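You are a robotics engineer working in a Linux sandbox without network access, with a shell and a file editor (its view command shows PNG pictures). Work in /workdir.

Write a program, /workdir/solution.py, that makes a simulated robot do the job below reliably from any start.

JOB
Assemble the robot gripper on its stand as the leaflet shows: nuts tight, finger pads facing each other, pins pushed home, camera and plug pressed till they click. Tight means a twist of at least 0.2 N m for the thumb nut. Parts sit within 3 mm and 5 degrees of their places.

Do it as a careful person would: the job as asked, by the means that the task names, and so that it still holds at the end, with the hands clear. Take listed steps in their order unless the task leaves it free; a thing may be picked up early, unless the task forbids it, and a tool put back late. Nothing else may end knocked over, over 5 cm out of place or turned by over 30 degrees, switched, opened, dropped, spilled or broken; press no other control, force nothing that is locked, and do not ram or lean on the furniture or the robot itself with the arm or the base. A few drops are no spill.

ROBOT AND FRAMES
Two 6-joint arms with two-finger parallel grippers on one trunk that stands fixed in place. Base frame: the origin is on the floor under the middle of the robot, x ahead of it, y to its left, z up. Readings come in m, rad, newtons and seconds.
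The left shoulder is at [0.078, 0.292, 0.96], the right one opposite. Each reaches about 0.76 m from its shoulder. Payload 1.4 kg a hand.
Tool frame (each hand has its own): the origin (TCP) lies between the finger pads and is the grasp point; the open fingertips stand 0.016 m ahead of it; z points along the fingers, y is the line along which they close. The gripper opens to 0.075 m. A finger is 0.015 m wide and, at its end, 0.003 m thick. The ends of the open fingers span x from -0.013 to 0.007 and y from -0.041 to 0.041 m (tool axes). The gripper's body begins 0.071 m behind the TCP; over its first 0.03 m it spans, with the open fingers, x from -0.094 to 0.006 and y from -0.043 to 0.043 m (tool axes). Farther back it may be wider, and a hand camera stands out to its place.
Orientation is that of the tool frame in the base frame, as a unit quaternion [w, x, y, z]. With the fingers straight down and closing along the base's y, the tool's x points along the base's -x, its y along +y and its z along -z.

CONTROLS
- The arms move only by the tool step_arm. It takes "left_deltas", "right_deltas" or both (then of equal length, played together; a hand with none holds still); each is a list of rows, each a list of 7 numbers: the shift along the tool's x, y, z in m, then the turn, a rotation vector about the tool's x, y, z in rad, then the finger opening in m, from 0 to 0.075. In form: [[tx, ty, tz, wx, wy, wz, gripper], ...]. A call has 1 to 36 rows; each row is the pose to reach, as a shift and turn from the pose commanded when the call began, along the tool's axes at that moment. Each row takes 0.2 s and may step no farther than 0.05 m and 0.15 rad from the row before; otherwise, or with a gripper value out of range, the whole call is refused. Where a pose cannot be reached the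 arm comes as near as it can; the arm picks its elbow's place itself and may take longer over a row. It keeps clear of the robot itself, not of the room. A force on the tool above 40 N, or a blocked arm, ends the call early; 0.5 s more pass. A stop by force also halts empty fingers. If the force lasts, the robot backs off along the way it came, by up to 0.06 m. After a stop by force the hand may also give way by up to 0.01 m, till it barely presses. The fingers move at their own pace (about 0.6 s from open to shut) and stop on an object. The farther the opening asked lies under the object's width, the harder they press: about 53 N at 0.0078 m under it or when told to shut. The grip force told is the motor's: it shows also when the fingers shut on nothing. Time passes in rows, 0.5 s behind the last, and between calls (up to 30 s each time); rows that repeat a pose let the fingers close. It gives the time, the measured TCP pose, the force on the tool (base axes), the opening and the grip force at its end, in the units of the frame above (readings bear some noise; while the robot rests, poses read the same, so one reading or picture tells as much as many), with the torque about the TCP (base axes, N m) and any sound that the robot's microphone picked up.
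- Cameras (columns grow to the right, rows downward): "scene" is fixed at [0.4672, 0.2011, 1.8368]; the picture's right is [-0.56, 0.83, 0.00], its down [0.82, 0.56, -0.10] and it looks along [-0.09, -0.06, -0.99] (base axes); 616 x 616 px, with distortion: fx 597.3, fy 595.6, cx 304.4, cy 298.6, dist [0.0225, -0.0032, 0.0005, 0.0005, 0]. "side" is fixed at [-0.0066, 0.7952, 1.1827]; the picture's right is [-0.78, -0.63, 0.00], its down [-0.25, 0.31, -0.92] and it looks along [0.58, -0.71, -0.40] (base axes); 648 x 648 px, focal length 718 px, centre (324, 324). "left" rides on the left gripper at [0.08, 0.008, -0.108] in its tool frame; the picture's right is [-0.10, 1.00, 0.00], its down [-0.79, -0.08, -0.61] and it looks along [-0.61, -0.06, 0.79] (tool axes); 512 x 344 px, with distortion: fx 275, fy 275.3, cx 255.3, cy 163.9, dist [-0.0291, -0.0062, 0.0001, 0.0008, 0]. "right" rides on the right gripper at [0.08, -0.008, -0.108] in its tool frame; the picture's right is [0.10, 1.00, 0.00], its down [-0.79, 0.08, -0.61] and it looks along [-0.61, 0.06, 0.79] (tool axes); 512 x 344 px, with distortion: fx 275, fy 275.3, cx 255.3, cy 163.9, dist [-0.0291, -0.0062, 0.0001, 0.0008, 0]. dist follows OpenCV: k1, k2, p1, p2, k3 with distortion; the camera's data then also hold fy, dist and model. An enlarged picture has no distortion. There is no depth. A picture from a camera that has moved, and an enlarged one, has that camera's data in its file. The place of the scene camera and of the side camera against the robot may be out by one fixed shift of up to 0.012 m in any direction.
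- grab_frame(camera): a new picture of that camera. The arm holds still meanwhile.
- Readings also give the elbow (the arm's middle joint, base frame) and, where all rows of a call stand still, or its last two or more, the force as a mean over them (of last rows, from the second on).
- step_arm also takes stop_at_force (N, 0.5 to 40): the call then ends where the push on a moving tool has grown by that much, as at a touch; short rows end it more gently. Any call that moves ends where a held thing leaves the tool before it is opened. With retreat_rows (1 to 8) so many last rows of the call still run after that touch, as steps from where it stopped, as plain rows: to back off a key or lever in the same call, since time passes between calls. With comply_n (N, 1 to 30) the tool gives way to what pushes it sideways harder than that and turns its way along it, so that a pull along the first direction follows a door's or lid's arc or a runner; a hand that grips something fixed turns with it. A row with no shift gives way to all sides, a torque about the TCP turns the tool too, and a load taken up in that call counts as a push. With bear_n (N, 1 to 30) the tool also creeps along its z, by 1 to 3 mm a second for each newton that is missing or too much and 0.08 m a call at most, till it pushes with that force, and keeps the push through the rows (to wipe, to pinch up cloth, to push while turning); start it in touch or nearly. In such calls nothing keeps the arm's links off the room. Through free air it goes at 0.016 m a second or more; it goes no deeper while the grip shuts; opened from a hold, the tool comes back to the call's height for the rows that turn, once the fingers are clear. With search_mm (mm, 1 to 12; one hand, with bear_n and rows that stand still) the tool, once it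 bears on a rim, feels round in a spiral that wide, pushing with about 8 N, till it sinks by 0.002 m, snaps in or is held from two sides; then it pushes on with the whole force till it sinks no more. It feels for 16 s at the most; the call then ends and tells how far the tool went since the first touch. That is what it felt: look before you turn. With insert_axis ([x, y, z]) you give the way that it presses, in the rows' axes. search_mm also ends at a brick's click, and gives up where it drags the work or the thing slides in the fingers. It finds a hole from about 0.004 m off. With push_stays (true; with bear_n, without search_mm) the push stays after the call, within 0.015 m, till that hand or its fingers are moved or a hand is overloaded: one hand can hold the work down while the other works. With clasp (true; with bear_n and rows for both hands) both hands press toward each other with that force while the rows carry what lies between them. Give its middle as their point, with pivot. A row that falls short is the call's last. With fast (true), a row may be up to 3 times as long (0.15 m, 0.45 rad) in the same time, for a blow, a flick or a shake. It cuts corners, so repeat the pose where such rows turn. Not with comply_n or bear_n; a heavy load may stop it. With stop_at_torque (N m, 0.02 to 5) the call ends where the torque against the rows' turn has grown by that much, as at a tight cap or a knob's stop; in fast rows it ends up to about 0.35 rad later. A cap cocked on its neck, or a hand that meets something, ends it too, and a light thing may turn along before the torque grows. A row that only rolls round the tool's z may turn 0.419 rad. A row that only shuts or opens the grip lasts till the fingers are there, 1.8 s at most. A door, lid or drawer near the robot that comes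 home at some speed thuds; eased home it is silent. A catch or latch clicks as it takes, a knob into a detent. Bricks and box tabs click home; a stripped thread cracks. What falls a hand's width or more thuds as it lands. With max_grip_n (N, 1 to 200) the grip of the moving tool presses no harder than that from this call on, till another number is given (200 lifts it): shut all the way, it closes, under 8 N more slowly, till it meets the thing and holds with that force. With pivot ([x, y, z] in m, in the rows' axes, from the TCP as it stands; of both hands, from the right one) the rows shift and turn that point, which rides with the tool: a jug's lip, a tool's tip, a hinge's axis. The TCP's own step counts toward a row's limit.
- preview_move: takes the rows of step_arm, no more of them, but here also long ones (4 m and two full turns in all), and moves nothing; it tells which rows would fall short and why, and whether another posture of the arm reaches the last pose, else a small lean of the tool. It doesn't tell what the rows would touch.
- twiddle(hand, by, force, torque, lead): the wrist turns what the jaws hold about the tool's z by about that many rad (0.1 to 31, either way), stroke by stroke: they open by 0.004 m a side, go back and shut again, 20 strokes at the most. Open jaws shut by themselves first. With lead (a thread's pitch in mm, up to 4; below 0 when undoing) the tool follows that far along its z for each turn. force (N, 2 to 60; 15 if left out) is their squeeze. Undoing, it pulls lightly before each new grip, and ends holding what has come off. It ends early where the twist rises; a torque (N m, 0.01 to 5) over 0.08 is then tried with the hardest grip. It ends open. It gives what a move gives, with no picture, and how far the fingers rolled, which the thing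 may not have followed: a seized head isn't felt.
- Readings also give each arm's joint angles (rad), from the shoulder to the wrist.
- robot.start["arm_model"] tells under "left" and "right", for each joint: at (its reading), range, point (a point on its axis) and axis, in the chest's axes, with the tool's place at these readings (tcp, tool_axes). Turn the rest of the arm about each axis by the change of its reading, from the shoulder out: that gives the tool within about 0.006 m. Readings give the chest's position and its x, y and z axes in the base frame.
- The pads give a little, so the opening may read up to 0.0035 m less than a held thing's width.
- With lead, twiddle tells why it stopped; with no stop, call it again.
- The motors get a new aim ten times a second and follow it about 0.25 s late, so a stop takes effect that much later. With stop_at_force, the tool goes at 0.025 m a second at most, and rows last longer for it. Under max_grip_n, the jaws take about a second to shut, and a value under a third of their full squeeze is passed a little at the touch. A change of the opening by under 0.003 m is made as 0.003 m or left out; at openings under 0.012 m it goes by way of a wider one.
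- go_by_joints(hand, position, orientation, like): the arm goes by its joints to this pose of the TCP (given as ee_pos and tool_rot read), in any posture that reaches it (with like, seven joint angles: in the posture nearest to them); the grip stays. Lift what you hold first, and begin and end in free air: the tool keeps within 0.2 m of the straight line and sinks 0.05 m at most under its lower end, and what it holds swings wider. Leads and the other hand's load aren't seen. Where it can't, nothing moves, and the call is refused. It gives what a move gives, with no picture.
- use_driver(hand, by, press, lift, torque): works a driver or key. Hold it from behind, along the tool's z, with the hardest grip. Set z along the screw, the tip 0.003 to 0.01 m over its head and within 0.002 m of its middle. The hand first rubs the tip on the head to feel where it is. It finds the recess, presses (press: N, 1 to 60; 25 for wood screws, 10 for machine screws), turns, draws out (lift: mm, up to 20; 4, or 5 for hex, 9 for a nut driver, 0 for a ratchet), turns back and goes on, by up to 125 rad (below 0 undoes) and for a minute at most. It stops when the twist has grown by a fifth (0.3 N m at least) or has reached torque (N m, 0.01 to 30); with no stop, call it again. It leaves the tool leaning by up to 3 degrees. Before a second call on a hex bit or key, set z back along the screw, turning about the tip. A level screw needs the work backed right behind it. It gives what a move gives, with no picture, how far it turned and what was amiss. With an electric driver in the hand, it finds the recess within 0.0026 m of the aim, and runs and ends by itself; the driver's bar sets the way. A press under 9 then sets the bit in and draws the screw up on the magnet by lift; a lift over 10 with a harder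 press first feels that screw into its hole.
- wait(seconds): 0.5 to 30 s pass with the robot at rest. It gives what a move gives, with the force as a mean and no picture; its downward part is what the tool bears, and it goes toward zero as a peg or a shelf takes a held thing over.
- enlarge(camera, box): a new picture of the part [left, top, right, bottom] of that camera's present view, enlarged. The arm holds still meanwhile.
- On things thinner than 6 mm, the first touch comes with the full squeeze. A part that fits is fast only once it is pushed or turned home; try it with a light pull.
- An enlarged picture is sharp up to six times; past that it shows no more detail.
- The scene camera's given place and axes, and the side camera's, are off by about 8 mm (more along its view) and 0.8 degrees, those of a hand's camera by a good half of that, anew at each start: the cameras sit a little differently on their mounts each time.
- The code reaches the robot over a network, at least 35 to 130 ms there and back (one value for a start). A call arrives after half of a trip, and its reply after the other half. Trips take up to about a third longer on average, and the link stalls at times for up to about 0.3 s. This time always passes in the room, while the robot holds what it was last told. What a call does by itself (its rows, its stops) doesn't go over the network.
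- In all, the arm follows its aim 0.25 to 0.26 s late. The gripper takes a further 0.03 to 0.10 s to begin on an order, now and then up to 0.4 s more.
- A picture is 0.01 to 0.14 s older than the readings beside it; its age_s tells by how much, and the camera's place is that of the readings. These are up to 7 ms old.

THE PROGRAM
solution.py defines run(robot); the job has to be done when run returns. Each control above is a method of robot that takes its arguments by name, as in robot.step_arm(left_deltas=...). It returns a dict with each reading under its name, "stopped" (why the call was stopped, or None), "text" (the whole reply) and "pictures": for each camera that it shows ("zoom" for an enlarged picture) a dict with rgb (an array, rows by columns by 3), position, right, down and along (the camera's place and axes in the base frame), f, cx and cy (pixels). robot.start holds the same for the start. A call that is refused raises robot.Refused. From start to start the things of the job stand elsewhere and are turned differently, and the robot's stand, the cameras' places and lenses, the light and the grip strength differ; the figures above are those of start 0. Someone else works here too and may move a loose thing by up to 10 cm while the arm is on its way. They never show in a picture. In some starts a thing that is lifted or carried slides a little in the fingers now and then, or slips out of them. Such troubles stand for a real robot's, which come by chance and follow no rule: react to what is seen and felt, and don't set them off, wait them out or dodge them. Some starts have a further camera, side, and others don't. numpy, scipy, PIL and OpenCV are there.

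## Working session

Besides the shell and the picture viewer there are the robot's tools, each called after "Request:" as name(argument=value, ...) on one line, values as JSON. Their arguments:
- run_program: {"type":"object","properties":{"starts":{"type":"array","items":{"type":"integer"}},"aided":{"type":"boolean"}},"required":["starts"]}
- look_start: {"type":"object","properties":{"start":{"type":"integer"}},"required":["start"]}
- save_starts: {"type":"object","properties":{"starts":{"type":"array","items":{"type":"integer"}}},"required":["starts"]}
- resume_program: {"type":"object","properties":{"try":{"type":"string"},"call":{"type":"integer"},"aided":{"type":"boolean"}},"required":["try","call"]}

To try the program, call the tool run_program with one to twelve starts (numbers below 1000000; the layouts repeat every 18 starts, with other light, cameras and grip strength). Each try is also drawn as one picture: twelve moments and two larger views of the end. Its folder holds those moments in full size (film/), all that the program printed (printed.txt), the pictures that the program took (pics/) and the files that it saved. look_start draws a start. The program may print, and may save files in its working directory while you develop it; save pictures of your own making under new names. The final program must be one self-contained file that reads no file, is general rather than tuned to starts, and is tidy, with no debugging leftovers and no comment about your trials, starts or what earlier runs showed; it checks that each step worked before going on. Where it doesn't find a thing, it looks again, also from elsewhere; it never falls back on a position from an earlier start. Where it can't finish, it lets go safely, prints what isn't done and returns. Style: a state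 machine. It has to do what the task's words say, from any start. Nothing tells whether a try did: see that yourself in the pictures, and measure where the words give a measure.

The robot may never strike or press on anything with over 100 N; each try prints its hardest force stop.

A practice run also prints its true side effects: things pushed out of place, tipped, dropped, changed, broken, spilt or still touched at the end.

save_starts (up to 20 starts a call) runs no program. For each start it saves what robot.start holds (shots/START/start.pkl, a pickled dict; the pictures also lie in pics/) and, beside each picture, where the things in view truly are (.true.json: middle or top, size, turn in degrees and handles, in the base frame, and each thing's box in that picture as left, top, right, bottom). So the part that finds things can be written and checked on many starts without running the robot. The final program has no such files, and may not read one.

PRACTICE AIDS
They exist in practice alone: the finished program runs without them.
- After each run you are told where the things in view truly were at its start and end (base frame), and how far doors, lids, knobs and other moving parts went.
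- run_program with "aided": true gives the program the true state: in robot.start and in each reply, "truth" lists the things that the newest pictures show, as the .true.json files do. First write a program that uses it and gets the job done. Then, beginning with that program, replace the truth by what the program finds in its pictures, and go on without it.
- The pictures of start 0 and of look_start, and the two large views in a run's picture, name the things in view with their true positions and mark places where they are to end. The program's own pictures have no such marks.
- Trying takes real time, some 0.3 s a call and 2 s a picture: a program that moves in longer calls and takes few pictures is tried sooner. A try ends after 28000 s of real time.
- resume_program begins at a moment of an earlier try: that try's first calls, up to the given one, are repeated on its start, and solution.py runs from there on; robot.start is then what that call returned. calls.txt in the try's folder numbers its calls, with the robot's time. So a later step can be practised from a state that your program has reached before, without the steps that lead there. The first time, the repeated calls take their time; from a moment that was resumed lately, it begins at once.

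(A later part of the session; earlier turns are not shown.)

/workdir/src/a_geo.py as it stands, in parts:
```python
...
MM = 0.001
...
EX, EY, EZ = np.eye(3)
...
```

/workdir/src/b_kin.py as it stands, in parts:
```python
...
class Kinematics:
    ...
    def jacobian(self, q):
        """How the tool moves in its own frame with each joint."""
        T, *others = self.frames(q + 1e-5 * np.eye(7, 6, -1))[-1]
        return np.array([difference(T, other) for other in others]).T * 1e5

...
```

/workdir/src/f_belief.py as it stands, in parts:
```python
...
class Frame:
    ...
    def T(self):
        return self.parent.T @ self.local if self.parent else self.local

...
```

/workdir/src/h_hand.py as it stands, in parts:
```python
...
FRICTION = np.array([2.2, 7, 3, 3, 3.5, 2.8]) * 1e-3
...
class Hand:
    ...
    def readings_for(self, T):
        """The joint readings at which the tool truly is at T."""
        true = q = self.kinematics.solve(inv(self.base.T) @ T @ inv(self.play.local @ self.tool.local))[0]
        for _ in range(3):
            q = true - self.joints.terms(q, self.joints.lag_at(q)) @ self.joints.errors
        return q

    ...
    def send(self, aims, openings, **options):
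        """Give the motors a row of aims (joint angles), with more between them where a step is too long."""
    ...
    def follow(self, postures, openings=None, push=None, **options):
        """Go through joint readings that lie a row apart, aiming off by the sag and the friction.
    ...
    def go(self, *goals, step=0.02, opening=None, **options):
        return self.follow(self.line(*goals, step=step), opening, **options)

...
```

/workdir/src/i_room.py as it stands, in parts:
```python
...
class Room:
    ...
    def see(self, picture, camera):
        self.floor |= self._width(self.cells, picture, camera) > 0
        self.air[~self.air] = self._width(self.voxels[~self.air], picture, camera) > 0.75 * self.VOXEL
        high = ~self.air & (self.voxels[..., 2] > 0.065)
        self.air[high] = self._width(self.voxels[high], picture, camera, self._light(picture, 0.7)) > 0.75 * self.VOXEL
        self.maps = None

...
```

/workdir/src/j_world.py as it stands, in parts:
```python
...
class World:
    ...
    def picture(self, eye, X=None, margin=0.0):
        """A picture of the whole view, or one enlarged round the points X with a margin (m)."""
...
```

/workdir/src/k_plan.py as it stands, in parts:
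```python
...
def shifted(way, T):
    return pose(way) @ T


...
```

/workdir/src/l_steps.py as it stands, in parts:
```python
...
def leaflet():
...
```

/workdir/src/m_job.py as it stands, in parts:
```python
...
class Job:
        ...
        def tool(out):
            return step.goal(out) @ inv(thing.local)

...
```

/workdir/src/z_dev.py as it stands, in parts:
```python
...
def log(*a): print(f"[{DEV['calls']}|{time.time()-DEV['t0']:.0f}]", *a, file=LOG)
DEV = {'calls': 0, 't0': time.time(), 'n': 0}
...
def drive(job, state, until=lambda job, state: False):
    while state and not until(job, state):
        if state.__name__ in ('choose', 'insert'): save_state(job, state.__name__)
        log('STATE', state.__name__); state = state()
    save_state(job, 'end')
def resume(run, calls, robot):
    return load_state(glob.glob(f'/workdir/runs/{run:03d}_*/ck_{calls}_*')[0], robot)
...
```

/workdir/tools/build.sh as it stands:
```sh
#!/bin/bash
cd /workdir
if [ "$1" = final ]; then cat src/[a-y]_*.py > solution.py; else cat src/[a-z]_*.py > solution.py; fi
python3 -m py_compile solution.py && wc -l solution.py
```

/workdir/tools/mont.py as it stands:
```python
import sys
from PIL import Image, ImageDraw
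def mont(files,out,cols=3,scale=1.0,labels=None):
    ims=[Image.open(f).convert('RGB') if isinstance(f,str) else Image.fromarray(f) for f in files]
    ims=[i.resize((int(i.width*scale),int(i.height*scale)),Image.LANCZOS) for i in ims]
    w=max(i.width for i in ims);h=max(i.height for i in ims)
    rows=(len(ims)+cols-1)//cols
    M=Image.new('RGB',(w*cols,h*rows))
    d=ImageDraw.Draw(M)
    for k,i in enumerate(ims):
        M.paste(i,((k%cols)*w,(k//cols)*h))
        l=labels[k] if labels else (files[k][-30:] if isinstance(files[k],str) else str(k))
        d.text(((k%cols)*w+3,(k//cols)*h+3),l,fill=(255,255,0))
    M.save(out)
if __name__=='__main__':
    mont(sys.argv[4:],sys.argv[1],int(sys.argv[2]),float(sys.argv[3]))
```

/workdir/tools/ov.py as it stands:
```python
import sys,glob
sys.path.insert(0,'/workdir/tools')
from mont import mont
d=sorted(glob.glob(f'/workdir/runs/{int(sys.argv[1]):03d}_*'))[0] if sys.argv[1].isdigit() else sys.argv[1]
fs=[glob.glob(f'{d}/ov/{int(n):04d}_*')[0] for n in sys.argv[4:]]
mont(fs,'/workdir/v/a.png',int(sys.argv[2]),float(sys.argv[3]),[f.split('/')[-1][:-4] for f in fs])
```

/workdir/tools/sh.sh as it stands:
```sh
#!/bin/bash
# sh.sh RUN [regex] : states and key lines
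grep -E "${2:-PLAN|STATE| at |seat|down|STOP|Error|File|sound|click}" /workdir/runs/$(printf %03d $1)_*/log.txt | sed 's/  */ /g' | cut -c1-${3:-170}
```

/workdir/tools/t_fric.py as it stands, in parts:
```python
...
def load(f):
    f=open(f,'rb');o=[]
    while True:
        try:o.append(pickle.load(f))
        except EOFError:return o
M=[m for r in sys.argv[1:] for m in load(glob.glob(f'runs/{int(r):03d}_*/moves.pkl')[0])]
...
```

View /workdir/v/a.png

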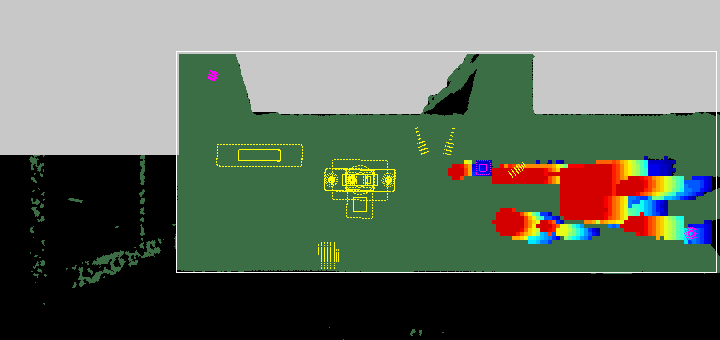

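```bash
cd /workdir; cat > exp.py <<'E'
job=resume(22,574,robot);w=job.world
DEV['rec']=1
for s,n in zip(job.steps,leaflet()): s.seat,s.depth,s.push=n.seat,n.depth,n.push
w.room.see(w.picture(w.scene),w.scene.frame.T)
drive(job,job.choose)
E
tools/build.sh
```

```text
2194 solution.py
```

Request:
resume_program(try="022_start0", call=574)

```text
start 0: the program ran to its end; ended at 766 s after 76 calls; force stops 0; side effects: grip finger1 is still touched; picture: runs/023_start0/film.png
truly, at the start (base frame, m): spacer plate middle [0.4, 0.417, 0.726], turned -7.0 degrees; camera bracket middle [0.389, -0.04, 0.725], turned 3.0 degrees; gripper body middle [0.431, 0.262, 0.753], turned -99.0 degrees; padded finger middle [0.411, 0.126, 0.754], turned 141.0 degrees; lock pin middle [0.564, -0.01, 0.727], turned -71.0 degrees; padded finger middle [0.692, 0.403, 0.754], turned 162.0 degrees; lock pin middle [0.562, -0.069, 0.727], turned -103.0 degrees; thumb nut middle [0.362, 0.255, 0.733], turned -11.0 degrees; thumb nut middle [0.557, -0.13, 0.733], turned 170.0 degrees; wrist camera middle [0.551, 0.172, 0.736], turned -168.0 degrees; link plug middle [0.507, -0.204, 0.727], turned 125.0 degrees; stem middle [0.38, -0.335, 0.744], turned -90.0 degrees; pop shield middle [0.5, -0.309, 0.812], turned -90.0 degrees; cast foot middle [0.459, -0.44, 0.735], turned -90.0 degrees; shock cradle middle [0.39, -0.255, 0.74], turned -90.0 degrees; microphone body middle [0.385, -0.645, 0.755], turned -90.0 degrees
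truly, at the end (base frame, m): spacer plate middle [0.485, 0.11, 0.768], turned 90.0 degrees; camera bracket middle [0.458, 0.11, 0.779], turned -90.0 degrees; gripper body middle [0.485, 0.11, 0.817], turned -90.0 degrees; padded finger middle [0.485, 0.125, 0.864], turned -90.0 degrees; lock pin middle [0.564, -0.01, 0.727], turned -71.0 degrees; padded finger middle [0.485, 0.098, 0.884], turned 89.0 degrees; lock pin middle [0.562, -0.069, 0.727], turned -103.0 degrees; thumb nut middle [0.485, 0.167, 0.805], turned -123.0 degrees; thumb nut middle [0.485, 0.053, 0.805], turned -134.0 degrees; wrist camera middle [0.335, 0.173, 0.736], turned -179.0 degrees; link plug middle [0.507, -0.204, 0.727], turned 125.0 degrees; leaflet middle [0.669, 0.11, 0.867], turned -90.0 degrees; shock cradle middle [0.39, -0.255, 0.74], turned -90.0 degrees; stem middle [0.38, -0.335, 0.744], turned -90.0 degrees; battery middle [0.5, -0.243, 0.749], turned -90.0 degrees; pop shield middle [0.5, -0.309, 0.812], turned -90.0 degrees
```

```bash
cd /workdir; cut -c1-210 runs/023_start0/log.txt | sed 's/  */ /g'
```

```text
[575|753] STATE choose
[575|753] PLAN padded finger left 10.9 True take [ 0.638 0.119 -0.761] leave [-0.009 -0.641 -0.767] [0.483 0.093 0.83 ]
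[575|753] STATE take
[576|757] mv l 19 [-291.1 -167.3 108.6 25.4 -37.3 77.3 29. ] F [-9.2, -1.7, 0.1] M [-0.02, 0.03, 0.0] o 29.0 0.2 
[578|759] fit#1 left jaws sup 0.80 like 0.00 shown 258 sur 0 z2.2 d [ 0. -0. -0. 0. -0. 0.] sd 0.1 0.1
[579|759] fit#2 left finger14 sup 0.27 like 0.79 shown 250 sur 2 z2.6 d [ 0.1 -0.9 -0.1 0. -0. 0.1] sd 1.2 0.6
[579|759] fit#3 left finger14 sup 0.27 like 0.79 shown 250 sur 2 z2.6 d [ 0.1 -0.9 -0.1 0. -0. 0.1] sd 1.2 0.6
[579|759] servo [ 1.5 -2. 11.6 0.2 -0.3 -0. ]
[580|760] mv l 1 [ 1.1 -9.5 11.3 1. -0.4 0. 29. ] F [8.4, 0.7, -1.9] M [0.08, 0.12, -0.02] o 29.0 0.0 
[581|761] mv l 1 [-5.7 1.3 -5.7 -0.4 -0.3 0.4 29. ] F [-0.1, 0.3, -0.7] M [-0.01, -0.01, -0.02] o 29.0 0.1 
[582|761] fit#4 left finger14 sup 0.18 like 0.81 shown 276 sur 4 z2.4 d [ 0.1 -1.1 -0. 0.1 -0. -0.2] sd 1.2 0.6
[582|761] servo [-0.3 1. -0.5 0.1 0. -0.2]
[583|762] mv l 4 [ 8. 5.9 34.7 0.1 0.8 -0.5 29. ] F [-9.4, -1.6, 0.5] M [0.02, -0.08, 0.0] o 29.0 0.0 
[584|763] fit#5 left finger14 sup 0.22 like 0.71 shown 247 sur 5 z2.1 d [ 1. -1.2 -1.2 -0.2 -0.2 0.1] sd 1.2 0.6
[584|763] servo [ 0.8 0.1 3.1 0.2 0.2 -0. ]
[585|764] mv l 1 [ 0.4 0.6 2.9 0.2 0.1 -0.1 29. ] F [7.1, 0.9, -0.9] M [0.0, 0.07, -0.08] o 29.0 0.0 
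[586|764] mv l 1 [-1.9 -4.9 -1.1 -0.1 -0.4 0. 29. ] F [0.2, 0.0, 0.2] M [0.0, -0.03, -0.03] o 29.0 0.1 
[587|765] mv l 1 [-5.9 -0.2 -3.9 -0.1 -0.5 0.2 29. ] F [4.2, 1.2, 0.0] M [0.0, 0.01, 0.01] o 29.0 0.1 
[588|765] fit#6 left finger14 sup 0.31 like 0.85 shown 241 sur 2 z2.1 d [-0. -0.7 0.1 0. -0. -0.1] sd 1.2 0.6
[588|765] servo [-0.3 0.7 0. -0.3 -0.1 0. ]
[589|767] mv l 3 [ 0.3 0.5 0.1 0.1 0. -0.1 0. ] F [1.36, 0.56, -0.16] M [-0.02, -0.04, 0.01] o 16.9 52.6 
[590|769] mv l 5 [-22.8 -1.4 -25.7 0.2 0.1 0.1 0. ] F [-1.6, 0.3, -1.0] M [0.01, -0.03, -0.02] o 16.9 52.7 
[591|770] fit#7 left finger14 sup 0.59 like 0.99 shown 189 sur 4 z1.9 d [-0.6 0.3 -0.1 0.2 2.2 0.1] sd 2.6 2.1
[591|770] STATE insert
[592|780] mv l 23 [ 111.8 -281. -248.2 65.4 -1.1 75.8 0. ] F [3.6, 0.1, -0.7] M [0.02, 0.06, 0.01] o 16.9 52.8 
[593|780] fit#8 left finger14 sup 0.52 like 0.97 shown 142 sur 1 z2.1 d [ 0.2 -0.2 0.2 -0.1 0.4 0.1] sd 0.6 0.7
[593|780] fit#9 left finger14 sup 0.54 like 0.97 shown 141 sur 0 z2.1 d [ 0.1 -0.1 0.1 -0.1 0.2 0.1] sd 0.5 0.6
[593|780] servo [8.7 0.6 8.8 0.1 0.2 0.1]
[594|782] mv l 1 [13.5 1.2 6.2 -0.3 0.6 -0.4 0. ] F [1.3, 0.0, 1.3] M [0.04, 0.05, 0.02] o 16.9 53.2 
[595|783] mv l 1 [-8.2 -1.5 -2.1 -0.3 -0.3 0.6 0. ] F [0.5, 1.0, -1.3] M [-0.03, -0.01, -0.01] o 16.9 52.9 
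[596|784] mv l 1 [-1.9 1.6 -0.8 -0.2 -0.1 0.6 0. ] F [2.4, -0.4, -0.3] M [-0.02, 0.02, -0.01] o 16.9 53.3 
[597|785] mv l 1 [ 3.7 -2.9 5. 1. 0. -1.1 0. ] F [-1.9, 0.6, -0.9] M [-0.03, -0.08, -0.01] o 16.9 52.8 
[598|786] fit#10 left finger14 sup 0.72 like 1.00 shown 95 sur 0 z2.1 d [-0. -0. 0. -0. 0.1 0.1] sd 0.5 0.5
[599|786] fit#11 left body2 sup 0.68 like 0.90 shown 112 sur 1 z2.8 d [-0.5 0. -0.2 -0. -0. -0. ] sd 0.9 0.2
[599|786] servo [ 0.8 2.7 -0.4 -0.3 0.4 0.1]
[600|787] mv l 1 [ 1.5 1.4 -0.5 -0.2 0.5 0.3 0. ] F [-0.6, -0.2, -0.2] M [-0.05, -0.03, 0.01] o 16.9 53.1 
[601|789] mv l 1 [-0. 0.3 0.1 0. 0. 0. 0. ] F [-0.3, 0.7, -0.7] M [0.0, 0.0, 0.02] o 16.9 53.1 
[602|790] mv l 1 [-0. 0.3 0. 0. 0. 0. 0. ] F [-0.2, 0.4, 0.1] M [-0.01, 0.0, -0.01] o 16.9 52.5 
[603|791] mv l 1 [-0. 0.3 0. 0. 0. 0. 0. ] F [-1.8, 0.2, -0.8] M [-0.02, -0.05, 0.01] o 16.9 52.4 
[604|791] fit#12 left finger14 sup 0.57 like 1.00 shown 107 sur 0 z2.1 d [ 0. -0. 0. -0. 0.1 0. ] sd 0.4 0.5
[605|792] fit#13 left body2 sup 0.74 like 0.94 shown 116 sur 1 z2.9 d [-0.2 0. 0.3 -0. 0. -0. ] sd 0.6 0.2
[605|792] servo [ 0.5 0.9 -0.2 0. 0.2 -0. ]
[606|793] mv l 1 [ 0.8 0.5 -0.7 -0. 0.1 -0.1 0. ] F [-1.0, 0.4, -1.1] M [0.0, -0.01, 0.0] o 16.9 53.2 
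[607|794] mv l 1 [-1. -2.1 -0.3 0.1 0.1 -0.1 0. ] F [-0.3, 0.4, -0.4] M [-0.01, 0.0, -0.04] o 16.9 52.6 
[608|795] mv l 1 [-1.7 2.4 -2.8 -0.6 -0.6 0.5 0. ] F [1.3, 0.0, 0.2] M [0.03, 0.03, 0.0] o 16.9 53.0 
[609|796] mv l 1 [-0.8 -1.2 0.8 -0. 0.4 -0.1 0. ] F [-4.6, 1.8, -2.4] M [-0.1, -0.06, 0.01] o 16.9 53.0 
[610|797] fit#14 left finger14 sup 0.66 like 1.00 shown 91 sur 0 z2.1 d [ 0. -0. 0. -0. 0.1 0. ] sd 0.4 0.5
[611|797] fit#15 left body2 sup 0.75 like 0.92 shown 128 sur 3 z2.9 d [-0. -0. 0.3 -0. 0. -0. ] sd 0.6 0.2
[611|797] servo [-0.9 0.8 -2. -0. 0.1 0.1]
[612|798] mv l 1 [ 2.8 1.3 -0.6 0.2 0.2 -0.2 0. ] F [0.7, 0.3, 1.3] M [-0.05, 0.09, 0.01] o 16.9 53.0 
[613|802] mv l 5 [ 6.8 -1.7 10.5 0.4 -0.4 -0.5 0. ] F [6.0, -1.0, 2.4] M [0.09, 0.01, -0.02] o 16.9 53.0 
[614|804] mv l 1 [ 6.6 -3.9 5.6 0.9 1.4 -0.3 0. ] F [2.4, 0.5, 6.8] M [0.14, 0.11, 0.05] o 16.9 53.6 
[614|804] at [-0.8 0.2 17.4 0.2 0.1 0.1]
[615|804] fit#16 left finger14 sup 0.50 like 1.00 shown 90 sur 0 z2.1 d [ 0. 0. 0. -0. 0. 0.] sd 0.4 0.5
[616|805] fit#17 left body2 sup 0.67 like 0.89 shown 136 sur 0 z2.8 d [-0. -0.1 -0.3 -0. 0. -0. ] sd 0.6 0.2
[616|805] servo [-2.5 0.6 -4.5 -0. 0.2 0.3]
[617|806] mv l 1 [-13.3 5. -15.8 -1.2 -1.1 0.8 0. ] F [-4.6, 1.8, -2.9] M [-0.08, -0.09, -0.02] o 16.9 52.8 
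[618|808] mv l 1 [-5.3 1.5 -2.3 -0.6 -0.3 0.9 0. ] F [-2.9, 0.4, -1.3] M [-0.01, 0.01, -0.03] o 16.9 52.9 
[619|809] mv l 1 [ 7.9 -3.5 5.1 1.1 0.5 -1.3 0. ] F [-3.1, 0.6, -0.2] M [0.06, 0.01, 0.04] o 16.9 52.7 
[620|810] mv l 1 [-3.8 -0.5 1.6 0.1 -0.6 0.3 0. ] F [-2.8, 0.5, -0.8] M [0.03, -0.02, -0.01] o 16.9 52.9 
[621|810] fit#18 left finger14 sup 0.69 like 1.00 shown 113 sur 0 z2.2 d [ 0. -0.1 0. -0.1 0. 0.1] sd 0.4 0.4
[622|811] fit#19 left body2 sup 0.63 like 0.45 shown 122 sur 0 z2.9 d [-0.1 -0.2 0.1 -0. -0. -0. ] sd 0.6 0.2
[622|811] servo [ 0.1 0.4 0.1 0.1 -0. 0.2]
[623|814] mv l 5 [7.5 0.5 6.1 0. 0. 0.2 0. ] F [-0.1, 0.4, 2.9] M [0.09, 0.04, 0.04] o 16.9 52.7 
[624|816] mv l 1 [ 9. -2.6 3.2 0.7 1.1 -1.1 0. ] F [3.9, -1.1, 5.1] M [0.14, 0.11, 0.02] o 16.9 53.1 
[624|816] at [-0.2 0.2 17.8 -0.1 0.1 0. ]
[625|817] fit#20 left finger14 sup 0.53 like 1.00 shown 90 sur 0 z2.2 d [-0. 0. 0. 0. 0. 0.] sd 0.4 0.4
[626|817] fit#21 left body2 sup 0.63 like 0.50 shown 140 sur 1 z2.9 d [-0.1 0.2 -0.1 0. 0. -0. ] sd 0.5 0.2
[626|817] servo [-2.8 0.9 -4. 0.1 0.1 0.1]
[627|819] mv l 1 [-15.6 2.5 -10.7 -0.7 -0.7 1.2 0. ] F [-1.4, -0.1, -0.4] M [0.0, -0.02, -0.03] o 16.9 52.8 
[628|820] mv l 1 [ 1. 1.5 -2. -0.3 -0. -0.6 0. ] F [-1.2, -0.5, -0.6] M [-0.03, -0.01, 0.04] o 16.9 53.4 
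[629|821] mv l 1 [-3.7 -0.3 -0.7 -0.3 -0.2 0.9 0. ] F [7.6, -1.0, 0.4] M [-0.03, 0.08, -0.08] o 16.9 53.0 
[630|822] mv l 1 [ 0.1 -0.8 -3.2 0. -0.4 -0.8 0. ] F [-2.5, 0.2, -2.0] M [0.04, -0.09, -0.02] o 16.9 52.9 
[631|823] fit#22 left finger14 sup 0.67 like 1.00 shown 100 sur 0 z2.2 d [ 0. -0. 0. -0. 0. 0.] sd 0.4 0.4
[632|823] fit#23 left body2 sup 0.64 like 0.87 shown 114 sur 5 z2.9 d [ 0.4 0.1 0.6 -0. -0. 0.1] sd 0.6 0.2
[632|823] servo [0.6 1.3 1. 0.2 0.2 0.1]
[633|824] mv l 1 [1.7 0.6 5.1 0.5 0.4 0.4 0. ] F [-2.3, 0.4, -0.4] M [-0.03, 0.03, -0.02] o 16.9 52.9 
[634|825] mv l 1 [ 0.1 0. 0.2 0.1 -0. 0. 0. ] F [-1.0, 0.2, 0.7] M [-0.02, 0.01, 0.03] o 16.9 53.1 
[635|826] mv l 1 [ 0.5 0.2 -0. 0. -0. -0. 0. ] F [0.3, -0.2, 0.0] M [-0.05, -0.03, 0.01] o 16.9 53.1 
[636|827] mv l 1 [ 0.5 0.2 -0.1 0. -0. -0. 0. ] F [-1.2, 0.7, -0.5] M [-0.01, 0.0, 0.04] o 16.9 53.1 
[637|828] fit#24 left finger14 sup 0.73 like 0.99 shown 111 sur 0 z2.2 d [ 0. -0. 0. -0. 0. 0.] sd 0.3 0.4
[638|828] fit#25 left body2 sup 0.71 like 0.92 shown 123 sur 0 z2.9 d [-0. -0.1 -0. -0. 0. -0. ] sd 0.5 0.2
[638|828] servo [-0.3 0.5 -0.7 -0.1 0. 0.1]
[639|830] mv l 1 [-1.5 -0.4 -0.3 -0. 0.2 0.2 0. ] F [-7.3, 2.0, -1.4] M [0.0, -0.09, 0.05] o 16.9 52.8 
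[640|831] mv l 1 [-1. 0.9 -4.3 -0.8 -0.3 -0.2 0. ] F [2.0, 0.2, 0.0] M [-0.02, -0.03, 0.01] o 16.9 53.1 
[641|832] mv l 1 [-2.4 -1.6 1.6 0.3 -0.3 0.6 0. ] F [4.9, -1.2, -0.4] M [0.03, 0.02, 0.02] o 16.9 52.8 
[642|833] mv l 1 [ 5. 1.5 0.9 0. 0.6 -0.6 0. ] F [-4.8, 1.2, -2.0] M [-0.02, 0.07, -0.05] o 16.9 53.0 
[643|834] fit#26 left finger14 sup 0.78 like 0.99 shown 111 sur 0 z2.2 d [ 0. -0. 0. -0. 0. 0.] sd 0.3 0.4
[644|834] fit#27 left body2 sup 0.69 like 0.79 shown 122 sur 2 z2.9 d [ 0. 0.3 -0.2 -0. 0. -0. ] sd 0.6 0.2
[644|834] servo [ 0.1 0.6 -0.5 -0. 0.2 -0.2]
[645|835] mv l 1 [-0.4 -1.5 2.1 0.4 0.2 -0.4 0. ] F [-0.1, -0.5, -0.6] M [-0.01, 0.04, -0.03] o 16.9 53.0 
[646|836] mv l 1 [-0.3 0.6 0.1 -0.1 0. 0. 0. ] F [-0.1, 0.1, -0.2] M [-0.02, 0.0, -0.01] o 16.9 52.8 
[647|837] mv l 1 [ 0.2 -0.4 -0.1 0.1 0.1 -0.1 0. ] F [1.0, 1.1, 0.5] M [0.02, 0.01, -0.01] o 16.9 53.2 
[648|838] mv l 1 [-0.1 0.6 -0.1 -0.1 0. 0. 0. ] F [0.4, 0.0, 0.0] M [-0.02, -0.03, -0.03] o 16.9 53.2 
[649|841] mv l 5 [ 7.6 -0.3 7.3 -0.1 0.1 -0.2 0. ] F [0.7, 0.9, 2.6] M [0.1, 0.05, 0.0] o 16.9 52.8 
[650|843] mv l 1 [ 8.2 -2.5 3.2 0.8 0.7 -0.8 0. ] F [-1.7, 0.6, 2.9] M [0.11, -0.04, 0.03] o 16.9 53.3 
[650|843] at [ 0.4 -0.1 17.7 -0. 0. 0.3]
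```

View /workdir/runs/023_start0/film.png

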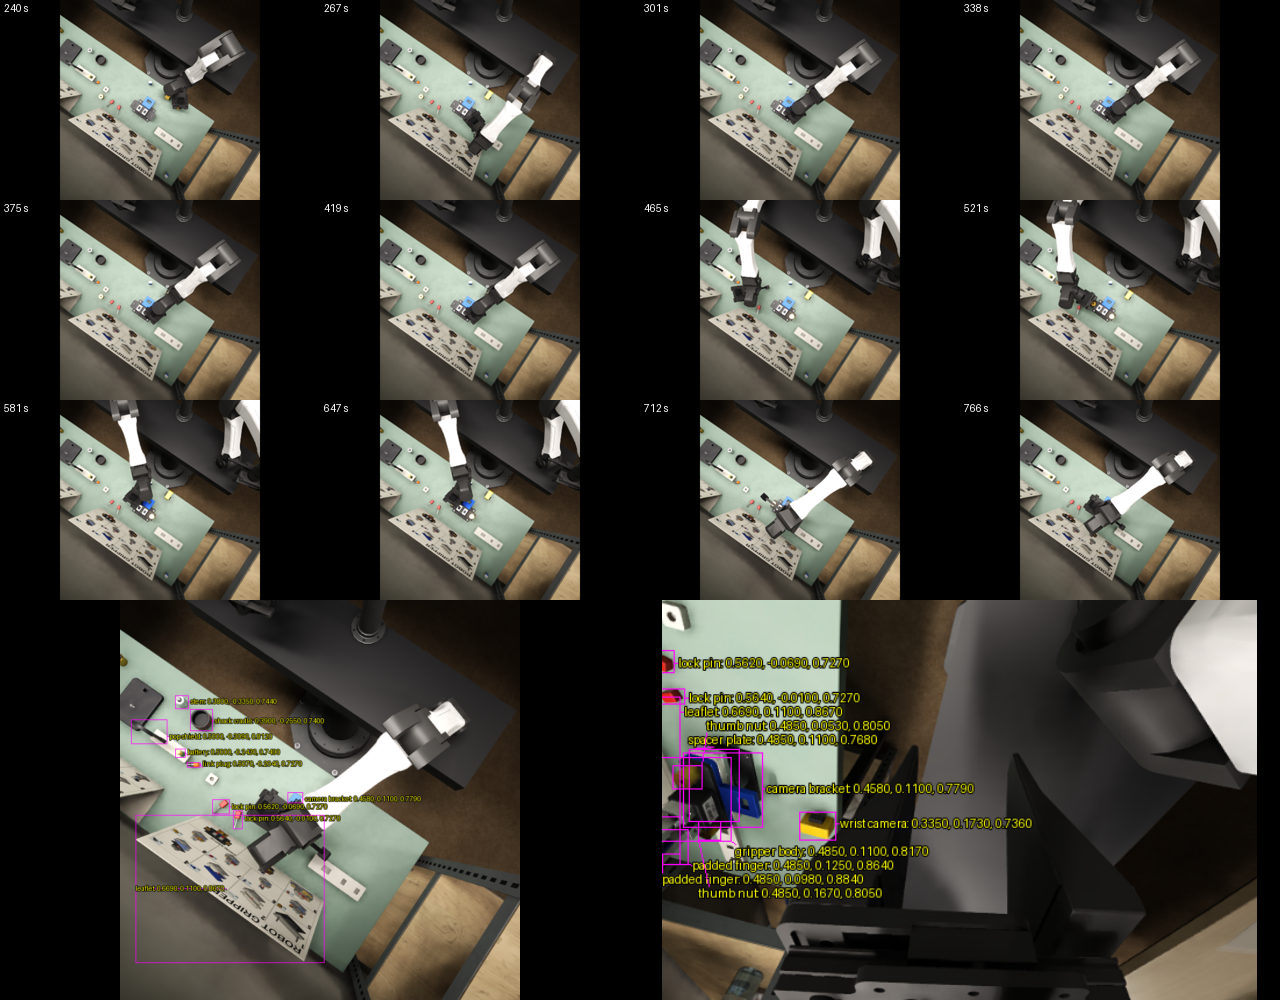

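```bash
cd /workdir; python3 tools/ov.py 23 3 0.9 2 7 8 24 25 20
```

```text
(no output)
```

View /workdir/v/a.png

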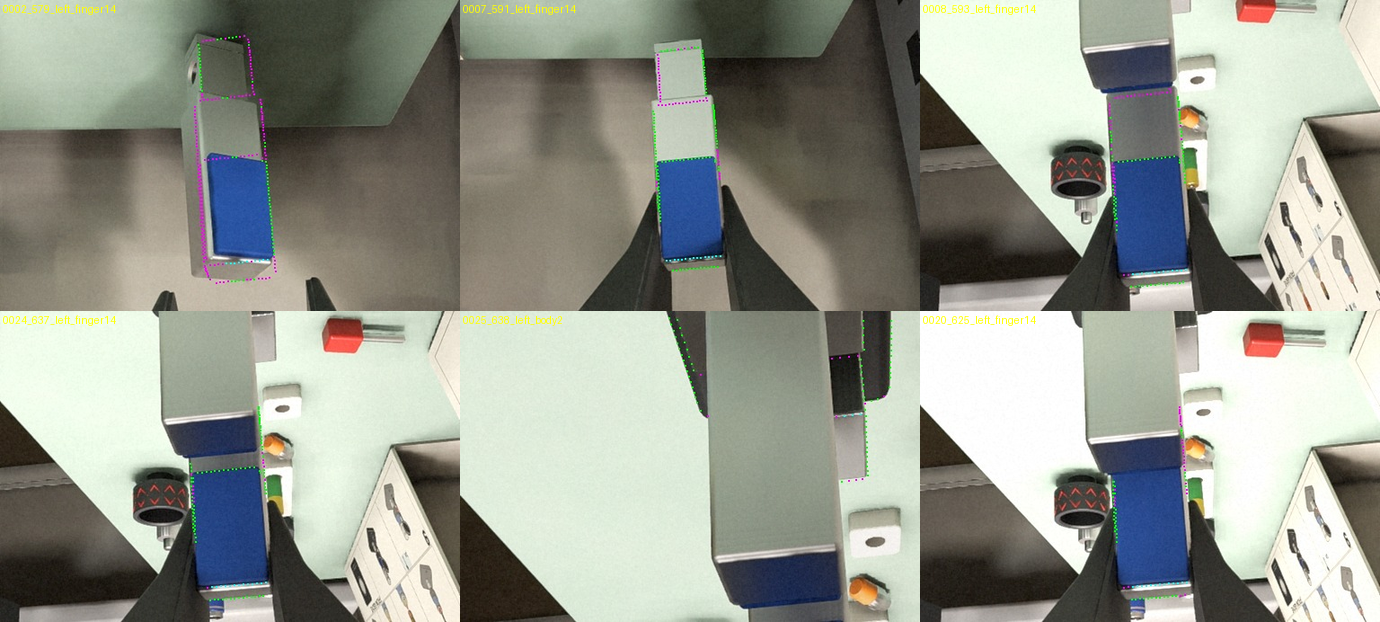

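```bash
cd /workdir; cat > exp.py <<'E'
job=resume(22,574,robot);w=job.world
h=job.hand; log(h.name)
h.go(shifted(EZ*0.02,h.tool.T)); T0=h.tool.T.copy()
rng=np.random.default_rng(0)
def err(q): return (h.kinematics.jacobian(h.q)@(h.q-q))[:3]*1e3
def dither(q,scales,rep):
    sign=np.sign(q-h.q+1e-9)
    aims=[q+h.sag+sign*FRICTION*s*(-1)**k for k,s in enumerate(scales) for _ in range(rep)]+[q+h.sag]
    h.send(aims,h.asked); e=q-h.q; h.sag=h.sag+0.5*e
for name,f in [('A',lambda q:h.follow(q[None])),('B1',lambda q:dither(q,np.linspace(1.8,.5,8),1)),('B2',lambda q:dither(q,np.linspace(1.5,.5,6),2)),('B3',lambda q:dither(q,np.linspace(2.6,.6,10),1)),('B0',lambda q:dither(q,[],1))]:
    E=[];Q=[]
    for k in range(10):
        q=h.readings_for(shifted(rng.uniform(-3,3,3)*MM,T0)); f(q); E.append(err(q)); Q.append((h.q-q)*1e3)
    E=np.array(E)[2:];Q=np.array(Q)[2:]
    log('RES',name,'rms',np.sqrt((E**2).mean(0)),'q',np.sqrt((Q**2).mean(0)))
E
tools/build.sh
```

```text
2194 solution.py
```

Request:
resume_program(try="022_start0", call=574)

```text
start 0: the program ran to its end; ended at 812 s after 51 calls; force stops 0; side effects: none; picture: runs/024_start0/film.png
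truly, at the start (base frame, m): spacer plate middle [0.4, 0.417, 0.726], turned -7.0 degrees; camera bracket middle [0.389, -0.04, 0.725], turned 3.0 degrees; gripper body middle [0.431, 0.262, 0.753], turned -99.0 degrees; padded finger middle [0.411, 0.126, 0.754], turned 141.0 degrees; lock pin middle [0.564, -0.01, 0.727], turned -71.0 degrees; padded finger middle [0.692, 0.403, 0.754], turned 162.0 degrees; lock pin middle [0.562, -0.069, 0.727], turned -103.0 degrees; thumb nut middle [0.362, 0.255, 0.733], turned -11.0 degrees; thumb nut middle [0.557, -0.13, 0.733], turned 170.0 degrees; wrist camera middle [0.551, 0.172, 0.736], turned -168.0 degrees; link plug middle [0.507, -0.204, 0.727], turned 125.0 degrees; stem middle [0.38, -0.335, 0.744], turned -90.0 degrees; pop shield middle [0.5, -0.309, 0.812], turned -90.0 degrees; cast foot middle [0.459, -0.44, 0.735], turned -90.0 degrees; shock cradle middle [0.39, -0.255, 0.74], turned -90.0 degrees; microphone body middle [0.385, -0.645, 0.755], turned -90.0 degrees
truly, at the end (base frame, m): spacer plate middle [0.485, 0.11, 0.768], turned 90.0 degrees; camera bracket middle [0.458, 0.11, 0.779], turned -90.0 degrees; gripper body middle [0.485, 0.11, 0.817], turned -90.0 degrees; padded finger middle [0.485, 0.125, 0.864], turned -90.0 degrees; lock pin middle [0.564, -0.01, 0.727], turned -71.0 degrees; padded finger middle [0.692, 0.403, 0.754], turned 162.0 degrees; lock pin middle [0.562, -0.069, 0.727], turned -103.0 degrees; thumb nut middle [0.485, 0.167, 0.805], turned -123.0 degrees; thumb nut middle [0.485, 0.053, 0.805], turned -134.0 degrees; wrist camera middle [0.335, 0.173, 0.736], turned -179.0 degrees; link plug middle [0.507, -0.204, 0.727], turned 125.0 degrees; leaflet middle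 [0.669, 0.11, 0.867], turned -90.0 degrees; shock cradle middle [0.39, -0.255, 0.74], turned -90.0 degrees; stem middle [0.38, -0.335, 0.744], turned -90.0 degrees; pop shield middle [0.5, -0.309, 0.812], turned -90.0 degrees; battery middle [0.5, -0.243, 0.749], turned -90.0 degrees
```

```bash
cd /workdir; tools/sh.sh 24 'RES|Error'
```

```text
[585|6] RES A rms [0.623 0.748 1.479] q [1.381 2.836 6.509 3.86 2.564 2.162]
[595|17] RES B1 rms [0.585 0.512 1.369] q [1.859 3.595 7.244 5.195 1.742 1.621]
[605|35] RES B2 rms [0.415 0.458 1.216] q [1.063 3.023 5.523 4.372 1.055 2.19 ]
[615|50] RES B3 rms [0.857 0.612 1.283] q [1.585 1.544 6.553 4.255 1.481 2.507]
[625|56] RES B0 rms [1.332 1.106 2.67 ] q [3.251 8.654 7.4 5.795 1.857 3.051]
```

```bash
cd /workdir; export OMP_NUM_THREADS=1; python3 - <<'E'
import pickle,numpy as np
np.set_printoptions(precision=1,suppress=True,linewidth=200,sign=' ')
f=open('runs/024_start0/moves.pkl','rb');M=[]
while True:
    try:M.append(pickle.load(f))
    except EOFError:break
q0=M[0]['q']
for m in M[1:11]+M[21:31]+M[41:]:
    print(m['call'],'daim',(m['aims'][-1]-m['before'][0])*1e3,'dq',(m['q']-m['before'][1])*1e3,'aim-q',(m['aims'][-1]-m['q'])*1e3)
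E
grep -o 'F \[.*' runs/024_start0/log.txt | sed -n '2,11p'; cat tools/t_fric.py
```

```text
576 daim [  5.4   6.1   6.5 -11.1  -0.3   8. ] dq [ 5.4  2.3  4.9 -7.3  0.1  2.6] aim-q [  5.4   8.  -11.    9.7  -2.2   1.5]
577 daim [-14.1 -34.3  14.1  12.3  -0.1 -10.2] dq [-7.7 -8.7 -4.3 19.6  1.  -9.2] aim-q [ -1.  -17.6   7.5   2.4  -3.3   0.5]
578 daim [ -2.1  27.7 -20.1  -8.2  -4.7   5.9] dq [ -3.9   5.5 -12.7  -5.3  -2.4   4.8] aim-q [ 0.8  4.6  0.  -0.6 -5.6  1.7]
579 daim [-1.7  8.4  9.7 -9.7  7.  -8.8] dq [  0.4   7.5  14.6 -13.3   4.8  -4.1] aim-q [-1.3  5.5 -4.9  3.  -3.5 -3.1]
580 daim [ 18.8   9.2 -39.7  29.2  -8.5  15.7] dq [ 12.2   9.8 -36.5  24.7  -5.1  13.7] aim-q [ 5.3  5.  -8.1  7.5 -6.9 -1.1]
581 daim [-17.2 -43.8  61.  -31.5   7.9 -15.1] dq [-12.1 -29.1  61.2 -27.5   4.4  -9.4] aim-q [ 0.2 -9.7 -8.4  3.5 -3.4 -6.8]
582 daim [14.9 20.4 -8.  -7.2 -8.3  9.6] dq [ 9.   3.9 -6.2 -6.6 -4.7  3.6] aim-q [  6.1   6.7 -10.2   3.   -7.   -0.8]
583 daim [ -8.5 -18.7  -4.8  17.    7.9  -8.5] dq [-4.6 -4.6 -0.4  7.6  3.6 -1.9] aim-q [  2.2  -7.4 -14.5  12.3  -2.7  -7.5]
584 daim [  8.6  33.7 -42.5  22.9  -7.2   1.3] dq [  6.7  14.6 -34.   17.8  -5.4  -3.1] aim-q [  4.1  11.7 -23.   17.3  -4.4  -3. ]
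585 daim [-16.    9.8  -8.7  -0.1   8.5  -4.3] dq [-10.6   9.6  -7.3  -1.5   7.   -3.6] aim-q [ -1.4  11.9 -24.4  18.8  -2.9  -3.7]
596 daim [  7.9 -10.   20.3  -8.4   0.3   2.8] dq [  7.7 -13.1  25.9 -13.1   0.2   4.8] aim-q [  2.5   2.7 -12.8  11.4  -2.2  -2.8]
597 daim [ -7.1   8.8 -26.7  19.9   0.3  -2.8] dq [ -6.3  14.2 -28.9  18.4   1.8  -3.5] aim-q [  1.7  -2.7 -10.6  13.   -3.7  -2. ]
598 daim [ -7.  -20.6  39.5 -18.6  -0.5  -6.7] dq [ -6.1 -15.3  30.5 -10.5   0.   -7.6] aim-q [ 0.8 -8.  -1.6  5.  -4.2 -1. ]
599 daim [  9.3  -1.4 -12.3  11.5  -0.7   4.9] dq [ 6.6 -4.8 -8.6 12.4 -2.6  5.3] aim-q [ 3.5 -4.6 -5.3  4.1 -2.3 -1.4]
600 daim [-9.9  5.6  1.2 -8.4  0.8 -5.5] dq [-7.8  1.6 -2.1 -7.4  2.1 -6.3] aim-q [ 1.3 -0.6 -1.9  3.1 -3.5 -0.7]
601 daim [  9.2   6.6 -17.7  13.4  -0.4   4.7] dq [  7.3  10.4 -16.7   9.9  -2.3   5.9] aim-q [ 3.2 -4.4 -2.9  6.6 -1.6 -1.9]
602 daim [ -4.9  16.3 -22.9   7.2   0.8  -0.5] dq [ -4.9  13.4 -13.8   2.2   0.8  -3.6] aim-q [  3.2  -1.5 -12.1  11.6  -1.7   1.2]
603 daim [  6.7 -13.8  20.   -6.6   0.4   2.3] dq [  7.  -11.2   9.    1.    2.    8.4] aim-q [ 3.  -4.2 -1.1  4.1 -3.3 -4.9]
604 daim [-7.7 -5.7 13.3 -7.3 -0.5 -4.7] dq [-7.5 -6.3 12.  -4.6 -1.9 -4.7] aim-q [ 2.8 -3.6  0.2  1.3 -1.9 -4.9]
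605 daim [ 11.2  22.5 -36.4  13.4   0.2   4.6] dq [ 11.2  22.6 -32.4  11.3   1.2   2.7] aim-q [ 2.8 -3.6 -3.8  3.4 -2.8 -2.9]
616 daim [  6.2  15.1 -42.5  27.9   0.8   4.6] dq [  3.3   8.5 -34.1  18.3   0.7   2. ] aim-q [  5.7   5.9 -10.   10.1  -2.8   1. ]
617 daim [  2.5   9.    5.6 -10.5   0.5   2.9] dq [ 1.9 12.4 -1.3 -4.  -0.5  1.7] aim-q [ 6.3  2.5 -3.1  3.6 -1.8  2.1]
618 daim [ -0.    9.9 -11.7   2.3   0.8   0.4] dq [ 0.4  6.  -1.7  0.1  0.2  0.3] aim-q [  6.    6.4 -13.2   5.8  -1.3   2.2]
619 daim [ -5.2 -18.8  20.9  -3.7   0.7  -1.5] dq [-0.5 -4.  11.3 -1.1  1.2 -0.6] aim-q [ 1.2 -8.3 -3.6  3.1 -1.7  1.4]
620 daim [ -6.1   9.  -16.8   2.9   0.2  -1.9] dq [-6.4  2.4 -9.6  2.9 -0.3  2.2] aim-q [  1.5  -1.7 -10.7   3.2  -1.3  -2.7]
621 daim [ -2.7 -13.5  12.8  -1.8   0.3  -3.8] dq [-0.9 -4.1  3.7 -4.1 -0.2  0.5] aim-q [ -0.3 -11.1  -1.6   5.4  -0.7  -7. ]
622 daim [  7.6  16.6 -30.7  13.6   0.3   0.4] dq [  3.    2.8 -27.7  13.9   3.1  -1. ] aim-q [ 4.3  2.8 -4.7  5.1 -3.5 -5.6]
623 daim [ -8.5 -13.   39.7 -21.5  -1.1  -5.5] dq [ -2.3  -0.4  37.1 -16.   -0.   -4. ] aim-q [-1.9 -9.9 -2.  -0.4 -4.6 -7.1]
624 daim [ -2.4 -10.6  15.   -9.5  -1.1  -1.2] dq [ -3.5  -8.7  15.1 -11.7   1.4  -3.4] aim-q [ -0.8 -11.9  -2.1   1.8  -7.2  -4.9]
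625 daim [  9.4  17.6 -52.8  32.6  -2.    5.1] dq [  4.3   2.5 -35.7  17.2  -4.3   3.3] aim-q [  4.3   3.3 -19.2  17.2  -4.8  -3.1]
F [1.1, -0.5, 1.1] M [0.01, 0.02, -0.01] o 48.0 0.0  
F [1.9, -0.8, -0.9] M [-0.04, -0.06, 0.01] o 48.0 0.1  
F [-5.5, 2.5, -2.8] M [0.02, -0.05, 0.03] o 48.0 0.1  
F [-5.5, 1.9, -1.5] M [-0.09, 0.02, -0.02] o 48.0 0.0  
F [-3.6, 1.1, -2.0] M [-0.02, -0.02, -0.04] o 48.0 0.1  
F [2.8, -0.2, 0.9] M [0.01, 0.04, -0.01] o 48.0 0.1  
F [4.1, -0.4, 2.0] M [0.05, 0.03, -0.04] o 48.0 0.0  
F [1.8, -1.7, 0.7] M [-0.07, -0.01, 0.04] o 48.0 0.1  
F [-8.5, 3.0, -3.0] M [-0.02, -0.11, -0.02] o 48.0 0.0  
F [-4.1, 0.8, -1.0] M [-0.02, 0.01, 0.01] o 48.0 0.2  
import pickle,glob,sys,numpy as np
from scipy.optimize import minimize
np.set_printoptions(precision=2,suppress=True,linewidth=200)
def load(f):
    f=open(f,'rb');o=[]
    while True:
        try:o.append(pickle.load(f))
        except EOFError:return o
M=[m for r in sys.argv[1:] for m in load(glob.glob(f'runs/{int(r):03d}_*/moves.pkl')[0])]
free=[abs(m['W'][:3]).max()<9 and abs(m['W'][2])<4.5 for m in M]
def sim(j,b,al,show=False):
    err=[];c={}
    for m,fr in zip(M,free):
        a0,q0=m['before'][0][j],m['before'][1][j];h=m['hand'];cc=c.get(h,a0-q0)
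        lag=np.clip(a0-q0-cc,-b,b);e0=a0-q0;l0=lag;a=a0
        for x in m['aims'][:,j]: lag=np.clip(lag+x-a,-b,b);a=x
        e=a-m['q'][j];r=e-(cc+lag);size=abs(m['aims'][-1]-m['before'][0]).max()
        if fr and size<0.08 and abs(m['aims'][-1]-m['q']-m['sag']).max()<0.03: err.append(r)
        if abs(m['aims'][-1]-m['q']-m['sag']).max()<0.03 or size>0.2: c[h]=cc+r*(al+(1-al)*np.clip((size-.03)/.17,0,1))
    return np.sqrt(np.mean(np.square(err)))*1e3
for j in range(6):
    best=min((sim(j,b*1e-3,al),b,al) for b in np.arange(0,14,.5) for al in (.1,.2,.3,.45,.6,1))
    print(j,np.array(best),'integrator',round(sim(j,0,1),2))
```

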